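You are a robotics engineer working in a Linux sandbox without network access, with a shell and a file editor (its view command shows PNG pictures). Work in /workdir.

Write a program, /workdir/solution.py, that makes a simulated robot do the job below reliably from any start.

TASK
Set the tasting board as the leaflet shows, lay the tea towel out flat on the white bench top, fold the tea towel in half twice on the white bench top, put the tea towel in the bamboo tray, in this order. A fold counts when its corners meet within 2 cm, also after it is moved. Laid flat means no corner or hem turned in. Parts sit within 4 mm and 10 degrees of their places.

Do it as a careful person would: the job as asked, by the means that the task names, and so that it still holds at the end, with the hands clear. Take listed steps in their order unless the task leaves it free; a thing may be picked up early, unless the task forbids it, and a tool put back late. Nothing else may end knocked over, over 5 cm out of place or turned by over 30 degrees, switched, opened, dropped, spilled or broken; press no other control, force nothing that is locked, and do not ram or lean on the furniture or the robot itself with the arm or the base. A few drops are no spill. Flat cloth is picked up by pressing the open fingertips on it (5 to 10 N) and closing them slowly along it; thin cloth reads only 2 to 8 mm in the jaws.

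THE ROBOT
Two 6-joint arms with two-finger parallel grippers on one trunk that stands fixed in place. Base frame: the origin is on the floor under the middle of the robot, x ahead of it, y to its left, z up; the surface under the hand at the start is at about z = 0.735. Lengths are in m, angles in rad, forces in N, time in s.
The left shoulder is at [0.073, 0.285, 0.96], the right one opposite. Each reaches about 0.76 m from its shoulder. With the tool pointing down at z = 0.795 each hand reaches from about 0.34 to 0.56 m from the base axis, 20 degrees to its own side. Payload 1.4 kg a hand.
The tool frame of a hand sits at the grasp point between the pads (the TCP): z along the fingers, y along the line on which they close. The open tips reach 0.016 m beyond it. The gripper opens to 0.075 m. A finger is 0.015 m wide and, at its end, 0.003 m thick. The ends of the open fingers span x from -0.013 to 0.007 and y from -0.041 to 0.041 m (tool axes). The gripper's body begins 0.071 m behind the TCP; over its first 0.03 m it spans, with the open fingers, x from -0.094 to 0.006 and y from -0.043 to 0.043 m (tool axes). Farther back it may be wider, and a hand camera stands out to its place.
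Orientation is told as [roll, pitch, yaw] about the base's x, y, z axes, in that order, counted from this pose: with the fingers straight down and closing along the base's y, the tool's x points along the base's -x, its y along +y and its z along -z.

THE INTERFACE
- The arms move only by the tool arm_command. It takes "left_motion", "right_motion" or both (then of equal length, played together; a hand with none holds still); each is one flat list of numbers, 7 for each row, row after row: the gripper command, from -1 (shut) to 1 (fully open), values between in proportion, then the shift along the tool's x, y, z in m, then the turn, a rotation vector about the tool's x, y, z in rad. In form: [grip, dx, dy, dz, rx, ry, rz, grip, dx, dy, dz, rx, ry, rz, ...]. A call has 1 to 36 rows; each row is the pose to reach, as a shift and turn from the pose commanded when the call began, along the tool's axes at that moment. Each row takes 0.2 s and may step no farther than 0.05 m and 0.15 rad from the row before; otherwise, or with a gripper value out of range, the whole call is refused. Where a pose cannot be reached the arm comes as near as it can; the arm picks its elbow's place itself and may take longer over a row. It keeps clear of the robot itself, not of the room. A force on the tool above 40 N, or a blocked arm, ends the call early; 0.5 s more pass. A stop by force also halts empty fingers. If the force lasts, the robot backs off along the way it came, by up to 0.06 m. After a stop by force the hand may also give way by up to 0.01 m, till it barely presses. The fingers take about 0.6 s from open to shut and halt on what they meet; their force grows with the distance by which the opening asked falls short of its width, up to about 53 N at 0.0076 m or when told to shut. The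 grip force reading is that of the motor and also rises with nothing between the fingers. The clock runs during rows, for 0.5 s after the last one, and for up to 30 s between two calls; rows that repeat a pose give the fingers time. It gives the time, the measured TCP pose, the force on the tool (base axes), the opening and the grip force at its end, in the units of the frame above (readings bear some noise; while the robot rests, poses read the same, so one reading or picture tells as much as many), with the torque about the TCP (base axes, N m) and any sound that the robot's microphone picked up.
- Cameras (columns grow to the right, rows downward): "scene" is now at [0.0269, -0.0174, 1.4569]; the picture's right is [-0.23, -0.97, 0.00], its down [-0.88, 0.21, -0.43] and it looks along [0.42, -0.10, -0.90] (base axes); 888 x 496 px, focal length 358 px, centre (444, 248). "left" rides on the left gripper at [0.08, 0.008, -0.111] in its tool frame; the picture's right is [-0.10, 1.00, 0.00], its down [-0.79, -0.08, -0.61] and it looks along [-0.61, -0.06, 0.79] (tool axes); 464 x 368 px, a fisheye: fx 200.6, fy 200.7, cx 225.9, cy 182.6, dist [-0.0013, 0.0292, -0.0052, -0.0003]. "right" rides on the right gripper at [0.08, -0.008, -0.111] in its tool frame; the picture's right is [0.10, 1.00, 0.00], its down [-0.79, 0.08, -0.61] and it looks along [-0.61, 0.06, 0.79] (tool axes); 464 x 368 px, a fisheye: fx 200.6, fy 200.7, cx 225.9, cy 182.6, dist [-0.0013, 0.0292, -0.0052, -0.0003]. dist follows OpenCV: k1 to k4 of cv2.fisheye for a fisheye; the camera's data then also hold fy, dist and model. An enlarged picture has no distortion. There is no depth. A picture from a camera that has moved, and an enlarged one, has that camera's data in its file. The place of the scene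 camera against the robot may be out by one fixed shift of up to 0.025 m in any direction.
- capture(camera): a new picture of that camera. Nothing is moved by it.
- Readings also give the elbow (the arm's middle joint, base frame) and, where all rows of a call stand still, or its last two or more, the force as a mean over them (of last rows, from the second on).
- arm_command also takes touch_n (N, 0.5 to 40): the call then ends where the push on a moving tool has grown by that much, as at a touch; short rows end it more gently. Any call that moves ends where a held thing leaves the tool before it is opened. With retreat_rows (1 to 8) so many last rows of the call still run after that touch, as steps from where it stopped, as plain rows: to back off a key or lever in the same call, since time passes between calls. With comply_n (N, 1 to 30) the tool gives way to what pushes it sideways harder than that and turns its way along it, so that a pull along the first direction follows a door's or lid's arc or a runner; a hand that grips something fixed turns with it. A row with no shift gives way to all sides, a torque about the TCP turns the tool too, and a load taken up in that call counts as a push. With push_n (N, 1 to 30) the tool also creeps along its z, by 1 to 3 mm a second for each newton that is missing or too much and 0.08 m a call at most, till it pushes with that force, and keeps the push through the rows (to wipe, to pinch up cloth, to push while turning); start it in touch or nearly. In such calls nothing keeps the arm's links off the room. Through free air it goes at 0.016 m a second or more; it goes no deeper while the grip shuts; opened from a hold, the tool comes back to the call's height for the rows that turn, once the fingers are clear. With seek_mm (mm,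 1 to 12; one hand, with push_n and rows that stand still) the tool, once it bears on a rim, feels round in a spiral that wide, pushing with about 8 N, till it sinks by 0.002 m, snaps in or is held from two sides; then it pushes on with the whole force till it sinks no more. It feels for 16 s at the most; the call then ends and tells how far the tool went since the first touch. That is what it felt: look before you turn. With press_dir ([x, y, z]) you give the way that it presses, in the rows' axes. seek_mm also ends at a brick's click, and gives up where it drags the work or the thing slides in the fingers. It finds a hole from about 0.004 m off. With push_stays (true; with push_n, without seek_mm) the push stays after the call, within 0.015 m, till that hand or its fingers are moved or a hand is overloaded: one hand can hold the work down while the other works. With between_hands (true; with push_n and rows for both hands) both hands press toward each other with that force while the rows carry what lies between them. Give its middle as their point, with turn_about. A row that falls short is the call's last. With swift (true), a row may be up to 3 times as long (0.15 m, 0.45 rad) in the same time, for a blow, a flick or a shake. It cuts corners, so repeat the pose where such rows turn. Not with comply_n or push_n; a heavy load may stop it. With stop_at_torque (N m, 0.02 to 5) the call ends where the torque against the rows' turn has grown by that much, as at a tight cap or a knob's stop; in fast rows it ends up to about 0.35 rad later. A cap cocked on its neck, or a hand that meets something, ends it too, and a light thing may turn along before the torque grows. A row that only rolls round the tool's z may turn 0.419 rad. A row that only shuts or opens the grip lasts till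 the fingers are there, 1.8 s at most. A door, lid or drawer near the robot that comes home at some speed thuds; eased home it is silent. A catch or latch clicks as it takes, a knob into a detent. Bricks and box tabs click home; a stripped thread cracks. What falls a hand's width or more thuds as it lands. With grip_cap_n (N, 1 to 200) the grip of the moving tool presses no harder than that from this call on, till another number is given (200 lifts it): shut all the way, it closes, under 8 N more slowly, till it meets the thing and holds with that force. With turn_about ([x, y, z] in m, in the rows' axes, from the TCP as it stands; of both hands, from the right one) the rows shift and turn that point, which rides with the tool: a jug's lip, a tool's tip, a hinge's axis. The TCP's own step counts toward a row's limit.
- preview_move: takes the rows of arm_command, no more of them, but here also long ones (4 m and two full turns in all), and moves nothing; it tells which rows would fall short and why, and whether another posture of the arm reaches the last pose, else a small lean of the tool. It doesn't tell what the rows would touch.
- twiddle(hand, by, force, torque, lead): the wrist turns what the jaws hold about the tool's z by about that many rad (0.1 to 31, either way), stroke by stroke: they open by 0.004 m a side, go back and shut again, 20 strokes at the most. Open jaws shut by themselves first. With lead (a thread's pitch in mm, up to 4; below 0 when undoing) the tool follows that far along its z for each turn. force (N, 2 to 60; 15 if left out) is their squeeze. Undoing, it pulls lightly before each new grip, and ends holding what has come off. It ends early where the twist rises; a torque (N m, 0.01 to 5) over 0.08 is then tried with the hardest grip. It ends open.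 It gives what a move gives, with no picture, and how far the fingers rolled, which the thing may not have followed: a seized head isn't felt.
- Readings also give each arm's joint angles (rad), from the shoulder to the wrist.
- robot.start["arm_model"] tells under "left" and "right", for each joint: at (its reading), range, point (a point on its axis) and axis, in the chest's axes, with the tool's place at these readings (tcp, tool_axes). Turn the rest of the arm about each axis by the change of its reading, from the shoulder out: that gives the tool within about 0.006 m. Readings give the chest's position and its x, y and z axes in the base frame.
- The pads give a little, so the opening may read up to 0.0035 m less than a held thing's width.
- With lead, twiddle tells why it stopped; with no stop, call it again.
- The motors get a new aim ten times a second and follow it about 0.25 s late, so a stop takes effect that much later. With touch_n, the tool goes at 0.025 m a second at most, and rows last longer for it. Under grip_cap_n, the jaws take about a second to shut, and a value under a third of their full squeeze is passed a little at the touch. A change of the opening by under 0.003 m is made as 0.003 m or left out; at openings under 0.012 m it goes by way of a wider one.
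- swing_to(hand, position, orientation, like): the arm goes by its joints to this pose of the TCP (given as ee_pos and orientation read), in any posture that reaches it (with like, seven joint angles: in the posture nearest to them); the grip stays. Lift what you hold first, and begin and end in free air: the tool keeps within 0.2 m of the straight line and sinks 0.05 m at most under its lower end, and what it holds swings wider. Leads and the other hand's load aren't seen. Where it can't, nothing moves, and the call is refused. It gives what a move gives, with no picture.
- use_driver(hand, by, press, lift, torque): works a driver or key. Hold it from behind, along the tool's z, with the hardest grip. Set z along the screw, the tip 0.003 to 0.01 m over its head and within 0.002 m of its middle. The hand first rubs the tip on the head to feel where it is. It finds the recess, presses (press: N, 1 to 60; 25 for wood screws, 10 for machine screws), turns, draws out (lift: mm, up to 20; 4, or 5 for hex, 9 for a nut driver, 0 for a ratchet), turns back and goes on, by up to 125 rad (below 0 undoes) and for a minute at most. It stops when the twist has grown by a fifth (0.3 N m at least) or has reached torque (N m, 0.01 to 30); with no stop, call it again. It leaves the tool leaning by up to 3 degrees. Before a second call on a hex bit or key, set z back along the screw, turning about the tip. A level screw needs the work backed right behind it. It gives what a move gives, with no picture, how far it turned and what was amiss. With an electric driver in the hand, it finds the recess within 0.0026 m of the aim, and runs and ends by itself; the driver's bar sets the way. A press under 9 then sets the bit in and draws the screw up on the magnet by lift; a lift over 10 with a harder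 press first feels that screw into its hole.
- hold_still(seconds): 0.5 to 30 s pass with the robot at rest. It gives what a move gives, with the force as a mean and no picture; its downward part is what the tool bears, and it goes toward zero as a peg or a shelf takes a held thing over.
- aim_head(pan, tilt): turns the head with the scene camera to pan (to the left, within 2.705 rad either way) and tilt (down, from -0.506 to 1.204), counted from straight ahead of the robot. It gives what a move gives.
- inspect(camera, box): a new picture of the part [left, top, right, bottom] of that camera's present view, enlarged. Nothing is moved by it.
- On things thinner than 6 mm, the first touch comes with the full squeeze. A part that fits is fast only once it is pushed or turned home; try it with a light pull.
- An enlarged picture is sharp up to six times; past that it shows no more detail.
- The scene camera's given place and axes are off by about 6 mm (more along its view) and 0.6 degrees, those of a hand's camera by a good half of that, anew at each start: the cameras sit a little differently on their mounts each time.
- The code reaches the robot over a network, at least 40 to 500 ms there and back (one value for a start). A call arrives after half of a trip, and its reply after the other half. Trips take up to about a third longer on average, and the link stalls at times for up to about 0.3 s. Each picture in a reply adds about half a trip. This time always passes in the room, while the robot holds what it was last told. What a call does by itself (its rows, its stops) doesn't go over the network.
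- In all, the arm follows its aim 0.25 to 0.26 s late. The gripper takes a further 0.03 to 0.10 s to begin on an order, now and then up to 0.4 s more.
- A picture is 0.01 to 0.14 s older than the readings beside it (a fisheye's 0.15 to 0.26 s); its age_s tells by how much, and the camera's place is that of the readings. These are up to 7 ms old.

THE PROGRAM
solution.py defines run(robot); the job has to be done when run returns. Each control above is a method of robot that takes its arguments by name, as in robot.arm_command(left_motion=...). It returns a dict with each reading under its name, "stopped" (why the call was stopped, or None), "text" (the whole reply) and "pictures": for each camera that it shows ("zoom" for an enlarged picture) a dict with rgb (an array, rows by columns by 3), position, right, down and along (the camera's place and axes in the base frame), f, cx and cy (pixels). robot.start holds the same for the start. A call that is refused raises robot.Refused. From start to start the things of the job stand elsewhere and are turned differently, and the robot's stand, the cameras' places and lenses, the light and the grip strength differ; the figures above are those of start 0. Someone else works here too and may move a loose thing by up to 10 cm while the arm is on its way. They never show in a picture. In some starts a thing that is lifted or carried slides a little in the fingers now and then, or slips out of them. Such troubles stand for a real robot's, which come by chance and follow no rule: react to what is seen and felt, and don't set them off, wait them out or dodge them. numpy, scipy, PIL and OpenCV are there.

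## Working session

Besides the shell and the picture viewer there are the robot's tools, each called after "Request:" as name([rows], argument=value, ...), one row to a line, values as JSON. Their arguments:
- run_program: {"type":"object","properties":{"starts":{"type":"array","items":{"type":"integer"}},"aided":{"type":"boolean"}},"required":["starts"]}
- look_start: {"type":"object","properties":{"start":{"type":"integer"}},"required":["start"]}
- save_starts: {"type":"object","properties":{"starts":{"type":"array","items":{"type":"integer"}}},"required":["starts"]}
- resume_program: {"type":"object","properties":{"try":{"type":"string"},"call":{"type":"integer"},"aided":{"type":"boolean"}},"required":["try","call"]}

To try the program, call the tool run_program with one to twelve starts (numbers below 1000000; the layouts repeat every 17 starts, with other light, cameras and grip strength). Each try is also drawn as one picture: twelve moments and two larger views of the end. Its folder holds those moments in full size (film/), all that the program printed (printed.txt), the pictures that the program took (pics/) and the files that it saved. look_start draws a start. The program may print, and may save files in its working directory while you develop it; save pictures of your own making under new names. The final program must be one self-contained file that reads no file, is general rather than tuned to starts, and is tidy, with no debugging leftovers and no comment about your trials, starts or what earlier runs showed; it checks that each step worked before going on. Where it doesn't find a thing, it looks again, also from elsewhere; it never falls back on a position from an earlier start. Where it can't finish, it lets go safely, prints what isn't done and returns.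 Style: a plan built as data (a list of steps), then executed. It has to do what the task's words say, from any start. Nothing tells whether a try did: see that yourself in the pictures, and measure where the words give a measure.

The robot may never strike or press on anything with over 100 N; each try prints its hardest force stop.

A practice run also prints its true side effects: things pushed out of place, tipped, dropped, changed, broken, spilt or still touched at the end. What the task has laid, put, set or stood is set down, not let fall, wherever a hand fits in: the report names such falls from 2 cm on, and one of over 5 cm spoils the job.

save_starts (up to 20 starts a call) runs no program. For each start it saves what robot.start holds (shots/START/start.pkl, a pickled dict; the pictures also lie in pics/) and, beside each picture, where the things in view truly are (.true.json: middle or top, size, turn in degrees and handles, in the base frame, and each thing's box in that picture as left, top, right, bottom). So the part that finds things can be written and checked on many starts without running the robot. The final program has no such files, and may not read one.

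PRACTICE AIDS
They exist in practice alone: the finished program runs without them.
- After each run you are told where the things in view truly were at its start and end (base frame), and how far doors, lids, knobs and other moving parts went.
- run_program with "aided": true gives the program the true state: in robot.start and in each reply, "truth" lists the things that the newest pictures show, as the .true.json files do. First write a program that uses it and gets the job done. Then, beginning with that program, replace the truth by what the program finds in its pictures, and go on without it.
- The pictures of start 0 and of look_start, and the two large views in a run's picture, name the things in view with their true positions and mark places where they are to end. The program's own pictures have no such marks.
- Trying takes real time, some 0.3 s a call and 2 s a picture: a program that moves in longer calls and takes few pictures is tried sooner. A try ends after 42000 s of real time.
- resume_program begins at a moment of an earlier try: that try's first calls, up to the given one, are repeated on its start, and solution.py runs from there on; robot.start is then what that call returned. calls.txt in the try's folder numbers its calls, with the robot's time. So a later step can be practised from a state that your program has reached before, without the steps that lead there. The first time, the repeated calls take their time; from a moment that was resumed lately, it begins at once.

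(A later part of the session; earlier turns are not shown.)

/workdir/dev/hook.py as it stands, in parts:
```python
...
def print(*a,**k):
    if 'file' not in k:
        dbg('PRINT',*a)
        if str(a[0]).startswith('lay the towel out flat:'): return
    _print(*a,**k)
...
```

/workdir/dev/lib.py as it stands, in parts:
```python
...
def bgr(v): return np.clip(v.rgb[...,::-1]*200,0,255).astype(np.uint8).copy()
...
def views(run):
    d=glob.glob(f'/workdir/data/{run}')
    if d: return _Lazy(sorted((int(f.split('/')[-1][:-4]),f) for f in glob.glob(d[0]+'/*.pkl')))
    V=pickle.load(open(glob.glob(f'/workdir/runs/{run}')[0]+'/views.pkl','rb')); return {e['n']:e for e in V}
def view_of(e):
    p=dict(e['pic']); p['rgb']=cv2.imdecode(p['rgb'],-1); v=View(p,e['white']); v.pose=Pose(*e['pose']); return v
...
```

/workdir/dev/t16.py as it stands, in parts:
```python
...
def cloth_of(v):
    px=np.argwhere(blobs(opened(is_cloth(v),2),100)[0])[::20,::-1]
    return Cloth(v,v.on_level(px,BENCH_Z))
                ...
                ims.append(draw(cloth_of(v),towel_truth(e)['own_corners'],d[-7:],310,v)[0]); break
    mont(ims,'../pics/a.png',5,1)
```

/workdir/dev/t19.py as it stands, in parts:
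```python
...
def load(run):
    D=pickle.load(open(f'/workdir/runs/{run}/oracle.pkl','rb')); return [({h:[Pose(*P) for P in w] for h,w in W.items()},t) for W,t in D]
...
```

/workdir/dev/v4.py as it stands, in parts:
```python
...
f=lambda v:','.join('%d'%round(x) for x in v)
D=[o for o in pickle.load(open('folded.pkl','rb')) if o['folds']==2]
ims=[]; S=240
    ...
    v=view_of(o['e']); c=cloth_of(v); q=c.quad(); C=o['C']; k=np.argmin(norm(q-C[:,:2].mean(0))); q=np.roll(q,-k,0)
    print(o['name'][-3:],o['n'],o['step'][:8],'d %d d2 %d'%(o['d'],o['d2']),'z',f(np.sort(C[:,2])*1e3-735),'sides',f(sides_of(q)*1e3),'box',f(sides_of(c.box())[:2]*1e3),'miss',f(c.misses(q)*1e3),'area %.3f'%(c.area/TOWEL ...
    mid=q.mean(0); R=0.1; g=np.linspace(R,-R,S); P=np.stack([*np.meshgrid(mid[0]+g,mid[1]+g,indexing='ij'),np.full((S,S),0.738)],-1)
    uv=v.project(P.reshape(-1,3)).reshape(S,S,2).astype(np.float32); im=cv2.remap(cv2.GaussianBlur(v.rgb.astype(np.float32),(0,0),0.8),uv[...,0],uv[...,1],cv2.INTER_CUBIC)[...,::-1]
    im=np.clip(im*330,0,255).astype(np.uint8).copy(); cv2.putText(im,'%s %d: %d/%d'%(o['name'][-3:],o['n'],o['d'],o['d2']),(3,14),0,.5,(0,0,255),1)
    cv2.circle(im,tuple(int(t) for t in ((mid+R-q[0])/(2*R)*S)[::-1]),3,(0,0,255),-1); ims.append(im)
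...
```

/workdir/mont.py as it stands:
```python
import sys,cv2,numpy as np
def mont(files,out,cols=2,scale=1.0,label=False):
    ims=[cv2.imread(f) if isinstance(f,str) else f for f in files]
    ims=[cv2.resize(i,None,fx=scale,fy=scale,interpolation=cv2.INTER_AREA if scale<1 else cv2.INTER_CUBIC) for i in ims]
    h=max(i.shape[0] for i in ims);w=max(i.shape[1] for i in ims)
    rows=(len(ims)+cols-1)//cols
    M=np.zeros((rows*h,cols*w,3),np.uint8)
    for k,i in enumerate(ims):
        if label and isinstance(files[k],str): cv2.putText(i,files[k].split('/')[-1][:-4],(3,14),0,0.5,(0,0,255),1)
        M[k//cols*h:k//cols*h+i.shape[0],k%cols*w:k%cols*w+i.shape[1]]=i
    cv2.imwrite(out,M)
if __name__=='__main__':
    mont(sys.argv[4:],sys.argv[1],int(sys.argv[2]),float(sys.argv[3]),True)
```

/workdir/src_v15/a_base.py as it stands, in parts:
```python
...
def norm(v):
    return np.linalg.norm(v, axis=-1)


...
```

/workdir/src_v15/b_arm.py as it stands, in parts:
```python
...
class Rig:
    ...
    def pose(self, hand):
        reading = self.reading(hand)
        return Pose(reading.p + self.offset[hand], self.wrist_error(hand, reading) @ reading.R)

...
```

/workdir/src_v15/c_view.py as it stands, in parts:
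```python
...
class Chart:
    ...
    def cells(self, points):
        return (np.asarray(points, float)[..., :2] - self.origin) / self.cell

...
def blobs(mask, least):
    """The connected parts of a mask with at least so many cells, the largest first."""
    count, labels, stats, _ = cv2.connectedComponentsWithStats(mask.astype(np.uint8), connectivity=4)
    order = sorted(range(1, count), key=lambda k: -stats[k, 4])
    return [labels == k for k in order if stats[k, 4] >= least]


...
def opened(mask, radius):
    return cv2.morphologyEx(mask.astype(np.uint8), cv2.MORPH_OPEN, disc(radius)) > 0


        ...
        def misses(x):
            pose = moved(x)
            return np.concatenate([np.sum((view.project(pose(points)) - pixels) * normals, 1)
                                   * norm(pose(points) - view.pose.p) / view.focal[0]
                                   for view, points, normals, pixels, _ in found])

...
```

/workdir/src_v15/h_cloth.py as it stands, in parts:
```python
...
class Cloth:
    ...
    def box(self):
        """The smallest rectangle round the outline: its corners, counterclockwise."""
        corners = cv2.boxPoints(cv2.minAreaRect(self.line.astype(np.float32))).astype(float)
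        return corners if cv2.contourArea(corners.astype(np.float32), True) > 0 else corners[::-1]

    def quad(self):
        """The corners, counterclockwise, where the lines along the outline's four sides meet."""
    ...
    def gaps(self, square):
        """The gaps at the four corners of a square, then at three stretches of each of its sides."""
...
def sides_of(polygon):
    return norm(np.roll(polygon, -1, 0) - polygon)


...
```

View /workdir/pics/a.png

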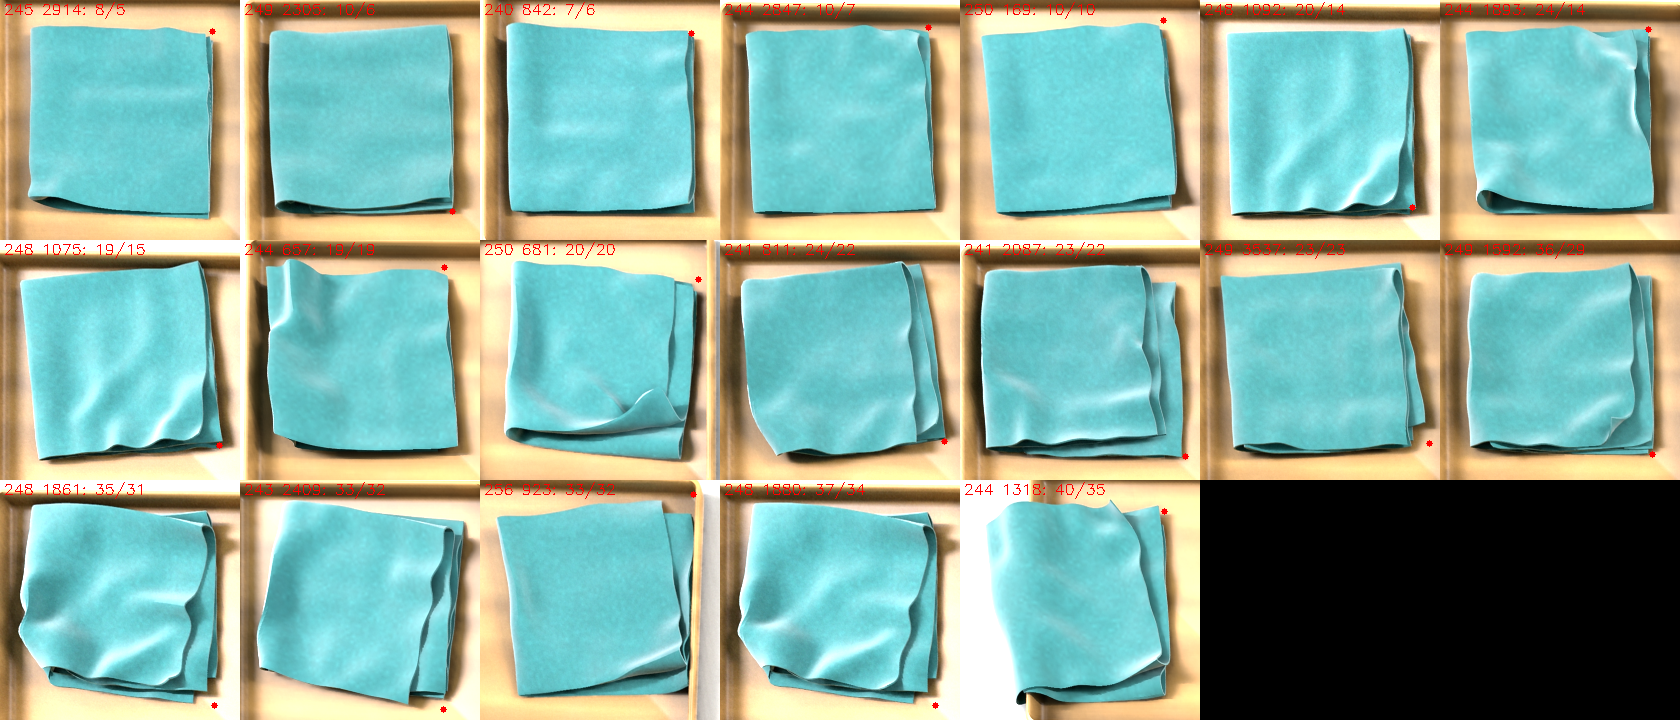

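```bash
cd /workdir/dev; cat > w2.py <<'EOF'
from lib import *
from t16 import cloth_of
f=lambda v:','.join('%d'%round(x) for x in v)
D=[o for o in pickle.load(open('folded.pkl','rb')) if o['folds']==2]
for o in D:
    C=o['C']; o['d']=norm(C[:,None]-C).max()*1e3; o['d2']=norm((C[:,None]-C)[...,:2]).max()*1e3
D=[o for o in D if o['d']<60 and ('check' in o['step'])==(sys.argv[1]=='t')]
def top(c,th,r=4):
    g=ndimage.gaussian_gradient_magnitude(c.shade,0.8)
    return blobs(opened(c.mask&(g<th),r),100)[0],np.median(g[c.mask])
ims=[]
for o in sorted(D,key=lambda o:o['d']):
    v=view_of(o['e']); c=cloth_of(v); q=c.quad(); C=o['C']; k=np.argmin(norm(q-C[:,:2].mean(0))); q=np.roll(q,-k,0)
    g=c.gaps(q)[0]; b=c.box(); bc=b[np.argmin(norm(b-q[0]))]; out=[]
    for th in(0.025,0.035,0.05):
        T,noise=top(c,th); P=c.chart.points[T][:,:2]; out.append(f(1e3*np.array([norm(P-p).min() for p in(q[0],g.point,bc)])))
        if th==0.035:
            im=np.clip(np.exp(c.shade)*330,0,255).astype(np.uint8)[...,None].repeat(3,-1); im[T,2]=255; im[T,0]//=2
            i,j=c.chart.cells(q[0]).round().astype(int); im=np.pad(im,((60,60),(60,60),(0,0)))[j:j+120,i:i+120]
            im=cv2.resize(im,(200,200),interpolation=cv2.INTER_LINEAR); cv2.putText(im,'%d: %d/%d'%(o['n'],o['d'],o['d2']),(3,14),0,.5,(255,0,0),1); ims.append(im)
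    print(o['name'][-3:],o['n'],o['step'][:8],'d %d d2 %d'%(o['d'],o['d2']),'|',' '.join(out),'| box',f(np.sort(sides_of(b)[:2])*1e3),'miss',f(c.misses(q[:1])*1e3),'noise %.3f'%noise)
mont(ims,'../pics/a.png',7,1)
EOF
python3 w2.py b; python3 w2.py t
```

```text
250 88 iron the d 11 d2 11 | 10,13,19 7,10,16 6,9,15 | box 152,153 miss 5 noise 0.009
244 2796 turn the d 12 d2 9 | 12,13,14 10,12,12 9,10,11 | box 150,151 miss 5 noise 0.009
244 2822 put the  d 12 d2 8 | 14,14,15 12,11,13 12,11,13 | box 152,154 miss 6 noise 0.009
250 125 turn the d 12 d2 12 | 10,11,16 7,8,13 6,8,13 | box 152,153 miss 5 noise 0.009
250 141 turn the d 12 d2 12 | 8,8,9 7,7,9 7,7,9 | box 149,156 miss 6 noise 0.009
249 2256 turn the d 12 d2 11 | 9,9,9 9,9,9 8,8,8 | box 150,151 miss 5 noise 0.009
249 2280 put the  d 14 d2 9 | 18,17,19 16,15,17 15,14,16 | box 152,156 miss 4 noise 0.009
256 871 turn the d 14 d2 13 | 11,11,12 5,5,6 5,5,6 | box 151,153 miss 4 noise 0.009
256 847 turn the d 15 d2 14 | 5,6,6 4,6,6 4,5,6 | box 151,153 miss 3 noise 0.009
256 797 iron the d 17 d2 17 | 5,7,11 5,7,11 5,7,11 | box 150,155 miss 3 noise 0.009
243 2383 put the  d 17 d2 15 | 19,18,19 18,18,18 18,17,18 | box 154,157 miss 5 noise 0.010
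243 2359 turn the d 17 d2 15 | 13,14,15 13,14,15 13,13,15 | box 154,160 miss 8 noise 0.009
241 2062 put the  d 18 d2 16 | 28,23,24 28,23,24 28,23,24 | box 157,161 miss 7 noise 0.014
241 762 turn the d 19 d2 19 | 14,16,17 11,12,13 11,11,12 | box 155,156 miss 10 noise 0.011
241 786 put the  d 19 d2 19 | 19,20,20 19,20,20 19,19,20 | box 153,156 miss 8 noise 0.011
241 2038 turn the d 20 d2 18 | 17,19,20 17,19,19 17,19,19 | box 155,155 miss 2 noise 0.011
250 542 iron the d 20 d2 20 | 12,13,21 11,13,20 11,13,20 | box 160,161 miss 10 noise 0.010
248 1049 put the  d 21 d2 16 | 49,50,51 25,25,27 23,24,25 | box 154,155 miss 4 noise 0.013
248 1025 turn the d 21 d2 16 | 14,13,18 14,13,18 6,5,10 | box 152,157 miss 3 noise 0.012
249 3512 put the  d 21 d2 21 | 21,16,17 20,16,17 20,15,17 | box 153,161 miss 18 noise 0.010
241 3146 turn the d 22 d2 13 | 25,25,29 19,18,21 15,14,18 | box 155,158 miss 5 noise 0.011
249 3486 turn the d 22 d2 22 | 17,18,18 13,15,14 11,14,14 | box 151,155 miss 11 noise 0.010
241 3170 put the  d 22 d2 14 | 33,31,31 31,29,30 31,29,30 | box 151,164 miss 5 noise 0.011
250 622 turn the d 25 d2 25 | 13,12,14 12,12,13 12,12,13 | box 152,165 miss 11 noise 0.010
250 595 turn the d 25 d2 25 | 40,40,47 12,11,19 12,11,18 | box 157,165 miss 10 noise 0.010
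244 1842 turn the d 26 d2 13 | 42,43,46 13,14,16 13,14,16 | box 152,154 miss 6 noise 0.011
249 1543 turn the d 27 d2 17 | 25,24,29 23,22,27 22,21,25 | box 148,150 miss 4 noise 0.010
244 1868 put the  d 27 d2 13 | 35,39,41 31,35,37 6,10,11 | box 150,154 miss 2 noise 0.011
249 1567 put the  d 28 d2 18 | 32,33,33 29,29,30 28,28,29 | box 150,155 miss 6 noise 0.010
248 1811 turn the d 29 d2 26 | 19,19,26 15,15,22 11,11,17 | box 155,161 miss 9 noise 0.012
240 817 put the  d 29 d2 28 | 7,11,15 4,8,13 3,7,13 | box 154,158 miss 2 noise 0.010
244 608 turn the d 29 d2 29 | 13,14,19 10,11,17 9,11,17 | box 151,153 miss 9 noise 0.011
249 2780 turn the d 29 d2 26 | 17,15,16 8,6,7 8,6,7 | box 148,166 miss 6 noise 0.011
244 632 put the  d 29 d2 29 | 9,10,16 9,10,16 9,10,16 | box 156,160 miss 8 noise 0.010
240 793 turn the d 30 d2 30 | 6,7,12 5,6,11 5,6,11 | box 151,154 miss 3 noise 0.010
249 2804 put the  d 31 d2 27 | 37,37,38 36,36,37 36,35,36 | box 146,172 miss 3 noise 0.011
243 1342 put the  d 31 d2 31 | 13,15,18 12,14,17 11,14,17 | box 144,166 miss 9 noise 0.012
248 1835 put the  d 32 d2 27 | 68,66,68 31,28,30 30,27,29 | box 158,159 miss 12 noise 0.014
243 1317 put the  d 32 d2 32 | 14,16,20 13,16,20 12,15,19 | box 149,165 miss 9 noise 0.011
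243 1293 turn the d 32 d2 32 | 10,14,18 10,13,18 10,13,18 | box 142,159 miss 7 noise 0.012
245 2865 turn the d 33 d2 32 | 7,8,9 6,6,8 5,6,7 | box 148,152 miss 4 noise 0.009
245 2889 put the  d 33 d2 31 | 8,9,9 7,8,9 7,8,9 | box 152,157 miss 5 noise 0.009
242 1153 turn the d 34 d2 33 | 36,33,36 15,7,15 15,7,15 | box 153,172 miss 13 noise 0.010
245 1109 turn the d 34 d2 33 | 11,7,10 10,7,10 10,6,9 | box 156,162 miss 6 noise 0.012
244 1267 turn the d 38 d2 32 | 29,26,30 28,25,29 6,3,8 | box 158,158 miss 4 noise 0.010
244 1293 put the  d 38 d2 32 | 36,35,36 29,28,29 29,27,29 | box 155,167 miss 9 noise 0.011
248 558 turn the d 43 d2 43 | 15,13,15 15,13,15 15,13,14 | box 163,173 miss 13 noise 0.012
247 674 put the  d 46 d2 46 | 30,16,30 30,16,30 30,16,30 | box 158,171 miss 27 noise 0.010
247 650 turn the d 48 d2 48 | 18,14,27 18,14,27 18,14,27 | box 154,168 miss 17 noise 0.009
252 574 turn the d 49 d2 49 | 27,25,45 18,16,37 15,13,34 | box 164,164 miss 14 noise 0.014
252 597 turn the d 50 d2 50 | 42,31,37 42,31,37 42,30,37 | box 165,171 miss 33 noise 0.013
252 527 iron the d 52 d2 52 | 44,37,43 41,35,40 28,20,26 | box 163,166 miss 27 noise 0.014
240 842 check th d 7 d2 6 | 5,8,12 5,8,12 5,8,12 | box 156,159 miss 1 noise 0.011
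245 2914 check th d 8 d2 5 | 9,11,11 8,10,10 8,10,10 | box 152,159 miss 5 noise 0.009
250 169 check th d 10 d2 10 | 8,8,9 8,8,9 8,8,9 | box 154,157 miss 6 noise 0.009
244 2847 check th d 10 d2 7 | 18,18,19 13,14,15 13,14,15 | box 153,157 miss 4 noise 0.009
249 2305 check th d 10 d2 6 | 19,17,19 17,14,16 17,14,16 | box 154,156 miss 5 noise 0.009
244 657 check th d 19 d2 19 | 5,8,18 5,8,17 5,8,17 | box 157,161 miss 5 noise 0.010
248 1075 check th d 19 d2 15 | 56,57,58 52,53,53 27,28,28 | box 155,156 miss 4 noise 0.014
248 1092 check th d 20 d2 14 | 50,51,52 49,49,51 24,25,26 | box 151,155 miss 0 noise 0.014
250 681 check th d 20 d2 20 | 22,23,23 22,23,23 22,23,23 | box 155,156 miss 8 noise 0.012
249 3537 check th d 23 d2 23 | 26,22,24 22,19,20 22,19,20 | box 153,161 miss 16 noise 0.010
241 2087 check th d 23 d2 22 | 72,69,70 35,31,32 35,31,32 | box 160,168 miss 5 noise 0.013
241 811 check th d 24 d2 22 | 27,26,27 27,25,27 26,25,27 | box 154,159 miss 5 noise 0.011
244 1893 check th d 24 d2 14 | 34,35,36 14,16,17 14,15,17 | box 153,156 miss 1 noise 0.011
243 2409 check th d 33 d2 32 | 35,33,35 34,32,34 34,32,34 | box 157,163 miss 11 noise 0.012
256 923 check th d 33 d2 32 | 32,26,29 31,26,28 30,25,27 | box 161,162 miss 16 noise 0.011
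248 1861 check th d 35 d2 31 | 104,100,102 44,39,41 44,39,41 | box 160,166 miss 16 noise 0.018
249 1592 check th d 36 d2 29 | 51,50,50 42,41,41 41,39,40 | box 155,158 miss 6 noise 0.012
248 1880 check th d 37 d2 34 | 80,76,78 43,38,40 42,37,39 | box 159,167 miss 15 noise 0.017
244 1318 check th d 40 d2 35 | 32,37,39 31,37,38 31,36,38 | box 149,170 miss 6 noise 0.012
243 1368 check th d 56 d2 56 | 7,7,13 5,5,12 5,5,12 | box 163,163 miss 2 noise 0.012
```

View /workdir/pics/a.png

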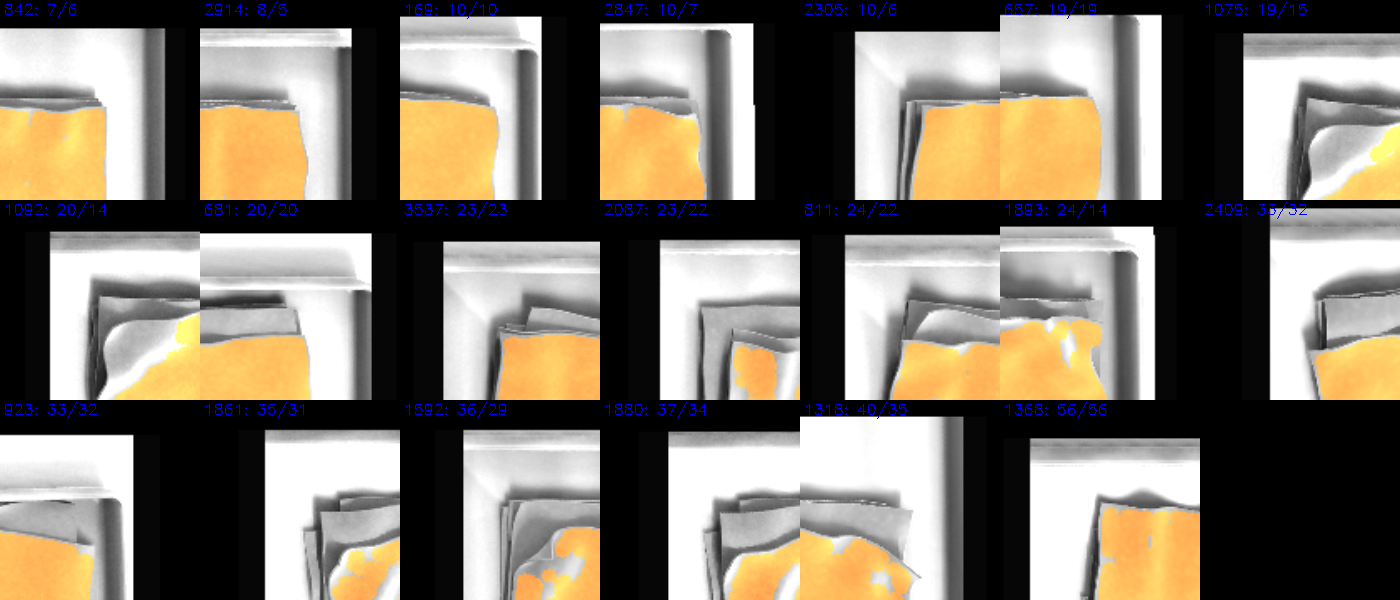

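```bash
cd /workdir/dev; cat v2.py; python3 v2.py 066 | cut -c1-900
```

```text
import sys,re,glob
# per spread: openness sequence and robot time
for d in sorted(glob.glob('/workdir/runs/'+sys.argv[1]+'*')):
    on=False
    for l in open(d+'/dbg.txt'):
        w=l.split()
        if len(w)<3 or not w[0].isdigit(): continue
        if w[2]=='STEP':
            if on: print(' => %ds'%(float(w[1])-t0))
            on='lay the towel' in l; t0=float(w[1])
            if on: print(d[-3:],'t%d'%t0,end=': ')
        elif on and w[2]=='TRUE' and w[3]=='look': print(' %d'%(float(w[4])*100),end='')
        elif on and w[2]=='LAY': print({'lay_out':'','turn_over':'T','shake':'S'}.get(w[3],w[3])+('' if w[3]!='lay_out' else {'0.011':'c'}.get(w[4],'h')),end='')
        elif on and w[2]=='MEND': print('i' if int(w[3])<4 else 'p',end='')
        elif on and w[2]=='PRINT' and 'lay the' in l: print('!',end='')
    if on: print(' ...')
250 t6:  28c 46c 80c 97 => 228s
250 t769:  26S 33c 37c 41c 40c 40c 89! ...
251 t6:  31c! 33c 27c 74c 59c 83T 76i 75h 85p 85p 85p 83p 83p 82c 73c 93i 91p 91p 91p 91p 91T 84h 90p 86p 86p 88p 88p 89p 89p 89i 88p 88T 76! ...
252 t6:  28c! 34c 42c! 51c 96 => 379s
253 t6:  25c! 25c 32c 64c 80c 86p 86p 86T 81h 83c 96 => 582s
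253 t664:  48c 47c! 47c 46c 73c 98 => 317s
254 t6:  34c 44c 70c 78c! 80c 68c! 68c 74c 81p 81p 83T! 80c! 81T 74h 86p 86p 83c 57c 80c 72c 63! ...
255 t6:  32c 56c 85c 96i 96i 96 => 356s
255 t451:  47c 48c 97 => 144s
255 t679:  49c 49c 46c 53c 62c 64c 91p 92i 92i 93T 84h 33! ...
256 t6:  33S 49c 67c 34c 54c 92p 92p 92i 92T 83h 94p 94p 95p 95 => 572s
257 t5:  31c 30c 79c 55c 60c 60c 62c 94i 96 => 590s
257 t682:  46c 49c 52c 97i 96 => 286s
258 t5:  35c 41c 56c 72c 83c! 26c 54c 68c 67c 68c! 70c 80c 61c 84c 83c 72c 79c! 77c! 82T 67! ...
259 t5:  31c 67c 97 => 172s
259 t268:  43c 52c 54c 68c 96i 97 => 379s
259 t732:  50c 50c! 49c 48c! 49c 45c 49c 50c 48! ...
260 t5:  30c 37c! 38c 30c 67c 56c 71c 77c 83c 86T 55c 49c 46c 77c! 78c 95i 95i 94i 94! ...
261 t6:  31c 44c 62c 47c 68c! 74c! 72c! 72c! 71c 86c! 74c 78c 85p 85p 84p 86i 85i 85T 69i 66i 69h 79c 87! ...
```

```bash
cd /workdir; cat src/e_find.py | sed -n 1,182p; grep -v "not a" runs/064_start237/dbg.txt | head -12 | cut -c1-200
```

```text
# ---------------------------------------------------------------- finding the things

Part = namedtuple("Part", "kind pose")
Seat = namedtuple("Seat", "name kind place")  # place: in the board's axes
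SEATS = [Seat("teapot", POT, upright(at(POT_SEAT, -SEAT_DEPTH))),
         Seat("lid", LID, upright(at(POT_SEAT, -SEAT_DEPTH + 0.041))),
         *(Seat(f"cup {k + 1}", CUP, upright(at(seat, -SEAT_DEPTH))) for k, seat in enumerate(CUP_SEATS))]
WORK_MIDDLE = np.array([0.4, 0.0])


def is_wood(view):
    return (view.warm > 0.07) & (view.green < -0.02) & (view.red < 0.06)


def is_bare(view):
    return (np.abs(view.warm) < 0.04) & (np.abs(view.green) < 0.025) & (view.light > 0.5)


def is_clay(view):
    return view.red > 0.07


def is_glaze(view):
    return (view.green > 0.025) & (view.teal < 0.03)


def is_cloth(view):
    return view.teal > 0.05


def beyond_edge(slab, half, points):
    """How far points lie outside a rectangle, seen from above (below 0: inside)."""
    return (np.abs((np.asarray(points)[..., :2] - slab.p[:2]) @ slab.R[:2, :2]) - half).max(-1)


def slab_corners(slab, half, margin=0.0):
    return slab(lifted((half + margin) * np.array([[-1, -1], [1, -1], [1, 1], [-1, 1]]), 0.0))


def levelled(pose, z):
    return upright(at(pose.p, z), pose.yaw)


def find_bench(view, robot_mask):
    chart = Chart(WORK_MIDDLE, 1.1, 0.008)
    top = chart.draw(view, (is_bare(view) | is_cloth(view) | is_wood(view)) & ~robot_mask) > 0.5
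    green = chart.draw(view, (view.green > 0.03) & ~is_cloth(view) & ~robot_mask) > 0.5
    evidence = sum(blobs(opened(top, 2), 1)[:1]) - 3.0 * opened(green, 4)
    rough, score = find_slab(chart, evidence, BENCH_HALF, np.radians(np.arange(-90, 90, 3)), 0.0)
    if score < 0.2:
        raise Trouble("the white bench top isn't in view")
    bench = fit_pose([view], bench_edges, rough, [0.05, 0.05, 0, 0, 0, 0.15], [0.06, 0.04, 0.03, 0.02, 0.01],
                     [robot_mask.astype(np.float32)]).pose
    return upright(bench.p, bench.yaw + np.pi * (bench.R[:, 0] @ bench.p < 0))


def wood_evidence(view, chart):
    return chart.draw(view, np.where(is_wood(view), 1.0, -1.0 * is_bare(view)))


def not_board(view):
    """What may hide the board: the dark hand, clay, glaze and cloth."""
    dark = (view.light < 0.5) & (view.warm < 0.07)
    return grown(opened(dark & (view.light < 0.33) | is_clay(view) | (view.green > 0.03), 1), 1).astype(np.float32)


def board_in_scene(rig, view, tray):
    """The board's pose by the scene camera, its real height as that camera sees it, and the enlarged picture."""
    chart = Chart(WORK_MIDDLE, 0.65, 0.005, BOARD_Z)
    evidence = wood_evidence(view, chart)
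    if tray:
        evidence[beyond_edge(tray, TRAY_HALF, chart.points) < 0.02] = -1
    rough, score = find_slab(chart, evidence, BOARD_HALF, np.radians(np.arange(0, 180, 6)))
    if score < 0.2:
        raise Trouble("the tasting board isn't in view")
    corners = slab_corners(rough, BOARD_HALF, 0.02)
    close = rig.zoom("scene", view, np.concatenate([corners, corners + 0.06 * UP]))
    hidden, fits = [not_board(close)], []
    for yaw in (0, np.pi):
        guess = rough @ upright(np.zeros(3), yaw)
        fit = fit_pose([close], board_edges, guess, [0.02, 0.02, 0.02, 0.008, 0.008, 0.1],
                       [0.012, 0.006, 0.003, 0.0015, 0.001], hidden)
        fits.append((fit.share + clay_or_glaze(close, fit.pose), fit))
    fit = max(fits, key=lambda f: f[0])[1]
    if fit.share < 0.45:
        raise Trouble("the tasting board doesn't show clearly")
    return fit.pose, close


def clay_or_glaze(view, board):
    """How much of the pot and the cups shows where they would stand on a board in this pose."""
    tops = [(seat.kind, view.project((board @ seat.place)(UP * seat.kind.height))) for seat in SEATS]
    return sum(0.2 * float(sample(is_glaze(view) if kind is CUP else is_clay(view), uv)) for kind, uv in tops)


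def find_leaflet(view, bench, board):
    """The block that the leaflet's stand takes up, from the brown pictures on it; None if it doesn't show."""
    chart = Chart(board.p, 0.55, 0.004)
    prints = opened(ndimage.binary_fill_holes(chart.draw(view, view.warm > 0.05) > 0.5), 2)
    prints &= beyond_edge(board, BOARD_HALF, chart.points) > 0.03
    prints &= beyond_edge(bench, BENCH_HALF, chart.points) < 0.0
    back = bench.R[:, 0]
    patches = [chart.points[blob] for blob in blobs(prints, 0.0025 / chart.cell ** 2)]
    patches = [p for p in patches if (p.mean(0) - board.p) @ back > 0.08 and len(p) * chart.cell ** 2 < 0.035]
    if len(patches) < 2:
        return None
    points = np.concatenate(patches)
    facing = max((at(heading(bearing(back) + turn), 0) for turn in np.arange(-0.6, 0.6, 0.02)),
                 key=lambda d: (points @ d).min() - points.mean(0) @ d)
    front = (points @ facing).min()
    row = points[points @ facing < front + 0.1] @ np.cross(UP, facing)
    middle = (front + 0.085) * facing + (row.min() + row.max()) / 2 * np.cross(UP, facing)
    return Block(upright(at(middle, BENCH_Z), bearing(facing)), np.array([0.095, 0.22]), 0.0, BENCH_Z + 0.27)


def find_tray(view, middle, reach, others):
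    """The tray's pose in a view, and how much of it showed; others: blocks that it can't be."""
    chart = Chart(middle, reach, 0.005, TRAY_RIM_Z - 0.005)
    evidence = wood_evidence(view, chart)
    for block in others:
        evidence[beyond_edge(block.pose, block.half, chart.points) < 0.02] = -1
    rough, score = find_slab(chart, evidence, TRAY_HALF, np.radians(np.arange(-45, 45, 5)))
    fit = fit_pose([view], tray_edges, rough.at_height(TRAY_RIM_Z), [0.01, 0.01, 0.005, 0.01, 0.01, 0.1],
                   [0.012, 0.006, 0.003], [not_board(view)])
    return fit.pose, score if fit.share > 0.4 else 0.0


def spots_of(kind, view, middle, reach):
    """Where parts of a kind may stand, going by their colour and size."""
    if kind is CUP:
        chart = Chart(middle, reach, 0.002, BENCH_Z + CUP.height)
        return round_spots(chart, chart.draw(view, is_glaze(view)), 0.017, 0.027, 0.4)
    chart = Chart(middle, reach, 0.002, BENCH_Z + (0.03 if kind is POT else 0.01))
    clay = closed(chart.draw(view, is_clay(view)) > 0.5, 2)
    clay = ndimage.binary_fill_holes(clay)
    return round_spots(chart, clay, *((0.028, 0.038, 0.62) if kind is POT else (0.018, 0.027, 0.62)))


def fit_part(edges, view, guess, shift, tilt, hidden=None):
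    reaches = [r for r in (0.012, 0.007, 0.004, 0.003) if r < 1.6 * np.max(shift)] + [0.002, 0.001, 0.0007]
    return fit_pose([view], edges, guess, [*np.broadcast_to(shift, 3), tilt, tilt, 0.0], reaches, [hidden])


def spout_turn(view, pot, turns):
    """The pot's pose, turned about its axis so that its handle and spout lie on those in the picture."""
    clay = is_clay(view) | (view.light < 0.1) & (view.red > 0.05)
    centre = view.project(pot(UP * 0.025))
    scale = view.focal[0] / norm(pot.p - view.pose.p)
    rows, columns = np.indices(clay.shape)
    near = (np.hypot(columns - centre[0], rows - centre[1]) < 0.06 * scale) & ~view.covered([pot(POT_BODY)], 2)
    evidence = (np.where(clay, 1.0, -1.0 * (view.light > 0.33)) * near).astype(np.float32)

    def overlap(turn):
        mask = np.zeros(clay.shape, np.uint8)
        balls = (pot @ upright(np.zeros(3), turn))(POT_LIMBS[:, :3])
        radii = POT_LIMBS[:, 3] * view.focal[0] / ((balls - view.pose.p) @ view.pose.R[:, 2])
        for uv, radius in zip(np.round(view.project(balls) * 8).astype(int), radii):
            cv2.circle(mask, tuple(map(int, uv)), int(radius * 8), 1, -1, cv2.LINE_8, 3)
        return cv2.sumElems(cv2.bitwise_and(evidence, evidence, mask=mask))[0]

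    best = max(turns, key=overlap)
    best = max(best + np.arange(-0.05, 0.051, 0.01), key=overlap)
    return pot @ upright(np.zeros(3), best)


def seats_filled(view, board, leeway=1.0):
    """The seats in which the right part stands, going by an enlarged picture of the board."""
    filled = []
    for seat in SEATS:
        place = board @ seat.place
        if seat.kind is LID:
            mouth = sample(view.light, view.project(place(turned([(8, 10), (13, 10)])))).mean()
            belly = np.percentile(sample(view.light, view.project(place(turned([(24, 4)])))), 70)
            there = SEATS[0] in filled and mouth > 0.62 * belly
        else:
            fit = fit_part(seat.kind.seated_edges, view, place, [0.003, 0.003, 0.0005], 0.02)
            there = fit.share * leeway > (0.3 if seat.kind is POT else 0.55) and norm(fit.pose.p - place.p) < 0.0025 * leeway
            if there and seat.kind is POT:
                there = abs(wrap(spout_turn(view, fit.pose, np.arange(-3.1, 3.2, 0.1)).yaw - place.yaw)) < 0.12 * leeway
        if there:
            filled.append(seat)
    return filled
   0    0.0 V 237 {'last': True, 'folds': [], 'tea': True, 'stop': 99, 'limit': 10000, 'spare': 1800, 'redo': 8}
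   0    0.0 STEP look the bench over
  10    4.9 survey [ 0.445 -0.31   0.751] -77.7703 []
  10    4.9 STEP put the teapot in its place
  19    4.9 survey [ 0.444 -0.31   0.751] -77.7531 []
  19    4.9  
  19    4.9 PRINT put the teapot in its place: no loose teapot is in view
  28    4.9 survey [ 0.444 -0.309  0.751] -77.7879 []
  28    4.9  
  28    4.9 PRINT put the teapot in its place: no loose teapot is in view
```

```bash
cd /workdir/dev; cat > w3.py <<'EOF'
from lib import *
ims=[]
for s in(33,60,102,146):
    p=pickle.load(open(f'/workdir/shots/{s}/start.pkl','rb'))['pictures']['scene']; print(s,s%17,p['position'],p['f'],np.round(p['along'],2),p['rgb'].shape); ims.append(cv2.resize(np.asarray(p['rgb'])[...,::-1],(666,372)))
V=views('064_start237')
for k in list(V)[:3]:
    e=V[k]; v=view_of(e); print(k,e['cam'],v.pose.p,v.focal,v.size)
    if len(ims)<6: ims.append(cv2.resize(bgr(v),(666,372)))
mont(ims,'../pics/a.png',2,1)
EOF
python3 w3.py
```

```text
33 16 [-0.5784  4.5771  2.1937] 258.5 [-0.26 -0.93 -0.27] (496, 888, 3)
60 9 [-0.8501 -4.708   2.3224] 237.3 [-0.14  0.94 -0.32] (496, 888, 3)
102 0 [-0.7612  4.5716  2.3229] 258.5 [-0.25 -0.92 -0.29] (496, 888, 3)
146 10 [-0.535  -4.3331  2.0586] 681.4 [ 0.24  0.93 -0.26] (496, 888, 3)
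2 scene [-0.4381  4.9486  2.1171] [330.2 330.2] [888 496]
3 scene [-0.4381  4.9486  2.1171] [5283.4 5283.4] [888 496]
4 scene [-0.4381  4.9486  2.1254] [5283.4 5283.4] [888 496]
```

View /workdir/pics/a.png

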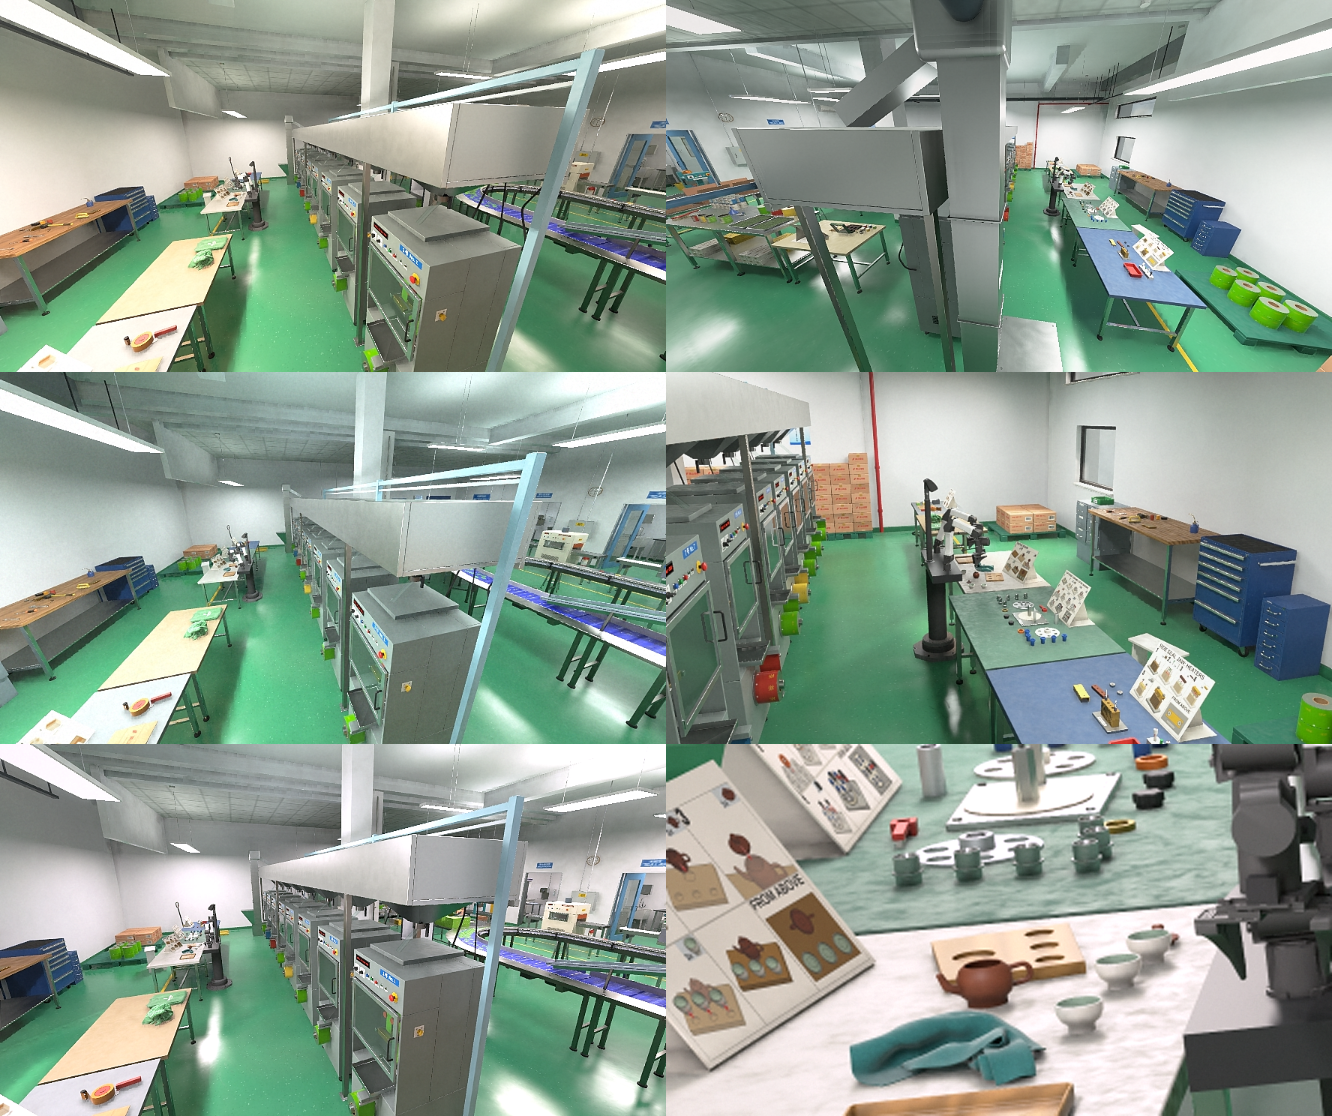

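```bash
cd /workdir/dev; cat > w3.py <<'EOF'
from lib import *
import json
ims=[]
for s in(8,110,127,144):
    p=pickle.load(open(f'/workdir/shots/{s}/start.pkl','rb'))['pictures']['scene']; ims.append(cv2.resize(np.asarray(p['rgb'])[...,::-1],(777,434)))
    T=json.load(open(glob.glob(f'/workdir/shots/{s}/pics/*scene*.true.json')[0]))['things']
    print(s,[(t['name'][-6:],np.round(t.get('centre',t.get('top'))[:2],2).tolist(),t['yaw']) for t in T])
mont(ims,'../pics/a.png',2,1)
EOF
python3 w3.py
```

```text
Traceback (most recent call last):
  File "/workdir/dev/w3.py", line 7, in <module>
    print(s,[(t['name'][-6:],np.round(t.get('centre',t.get('top'))[:2],2).tolist(),t['yaw']) for t in T])
                                                                                   ~^^^^^^^
KeyError: 'yaw'
```

View /workdir/pics/a.png

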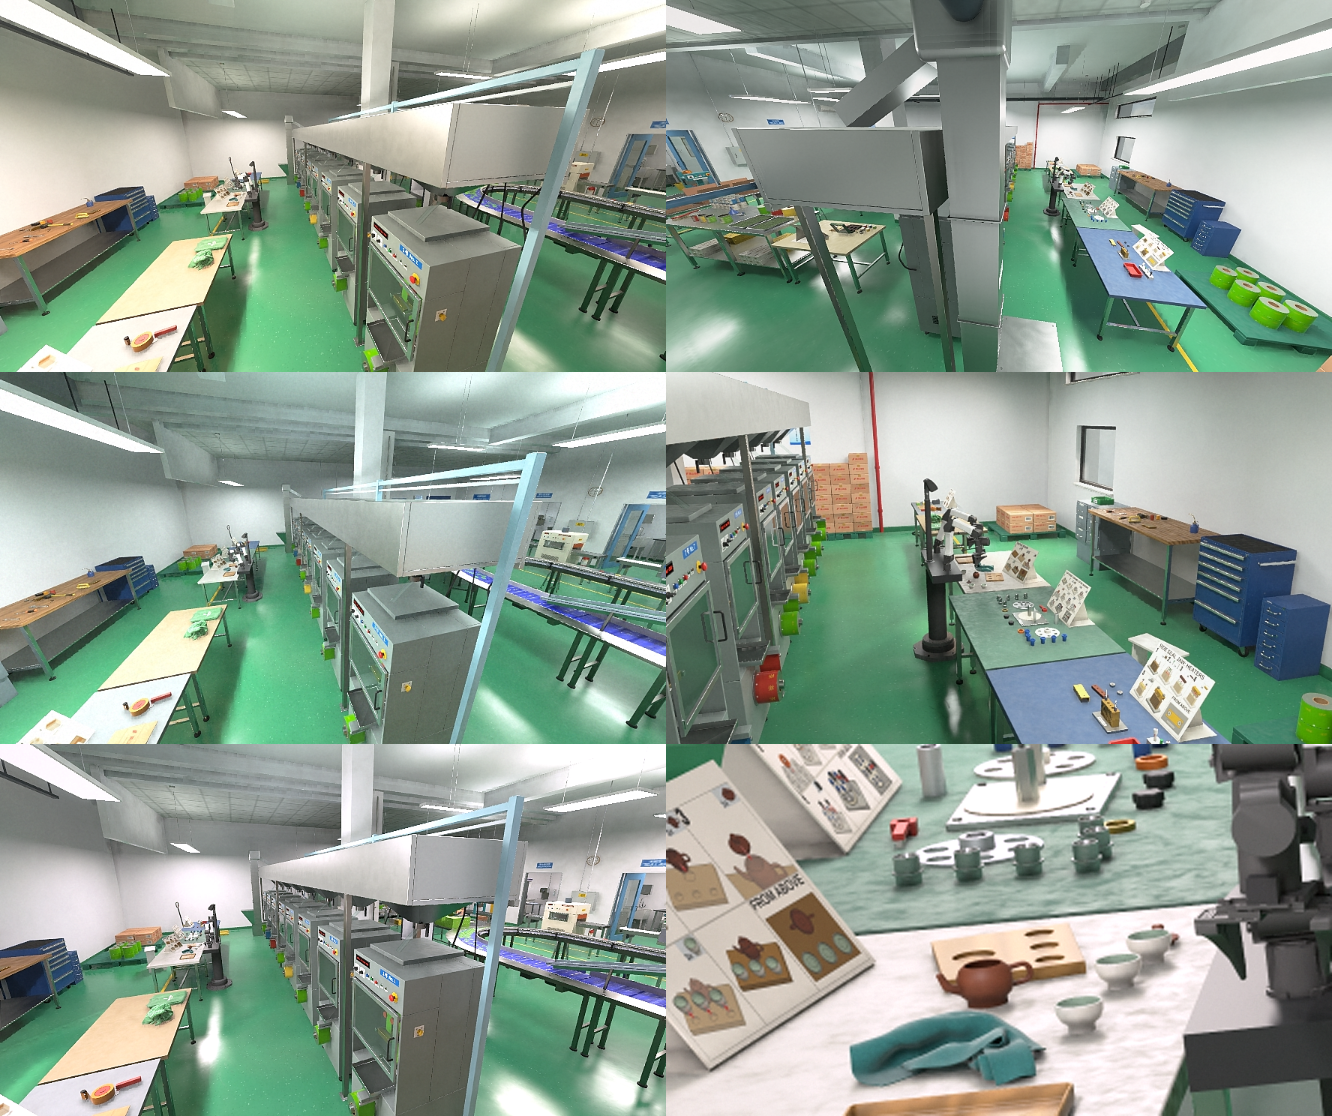

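```bash
cd /workdir/dev; sed -i "s/t\['yaw'\]/t.get('yaw')/" w3.py; python3 w3.py
```

```text
8 [(' board', [0.62, 0.11], -58.0), ('teapot', [0.52, -0.02], 124.0), ('ot lid', [0.42, 0.12], -44.0), ('ng cup', [0.32, 0.13], -54.0), ('ng cup', [0.52, -0.16], -31.0), ('ng cup', [0.64, -0.14], 149.0), (' towel', [0.45, 0.29], None), ('ch top', [0.44, 0.36], -45.0), ('o tray', [0.1, 0.48], -45.0)]
110 [(' board', [0.62, 0.11], -58.0), ('teapot', [0.52, -0.02], 124.0), ('ot lid', [0.42, 0.12], -44.0), ('ng cup', [0.32, 0.13], -54.0), ('ng cup', [0.52, -0.16], -31.0), ('ng cup', [0.64, -0.14], 149.0), (' towel', [0.45, 0.29], None), ('ch top', [0.44, 0.36], -45.0), ('o tray', [0.1, 0.48], -45.0), ('o tray', [0.1, 0.48], -45.0)]
127 [(' board', [0.62, 0.11], -58.0), ('teapot', [0.52, -0.02], 124.0), ('ot lid', [0.42, 0.12], -44.0), ('ng cup', [0.32, 0.13], -54.0), ('ng cup', [0.52, -0.16], -31.0), ('ng cup', [0.64, -0.14], 149.0), (' towel', [0.45, 0.29], None), ('ch top', [0.44, 0.36], -45.0), ('o tray', [0.1, 0.48], -45.0), ('o tray', [0.1, 0.48], -45.0)]
144 [(' board', [0.62, 0.11], -58.0), ('teapot', [0.52, -0.02], 124.0), ('ot lid', [0.42, 0.12], -44.0), ('ng cup', [0.32, 0.13], -54.0), ('ng cup', [0.52, -0.16], -31.0), ('ng cup', [0.64, -0.14], 149.0), (' towel', [0.45, 0.29], None), ('ch top', [0.44, 0.36], -45.0), ('o tray', [0.1, 0.48], -45.0)]
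```

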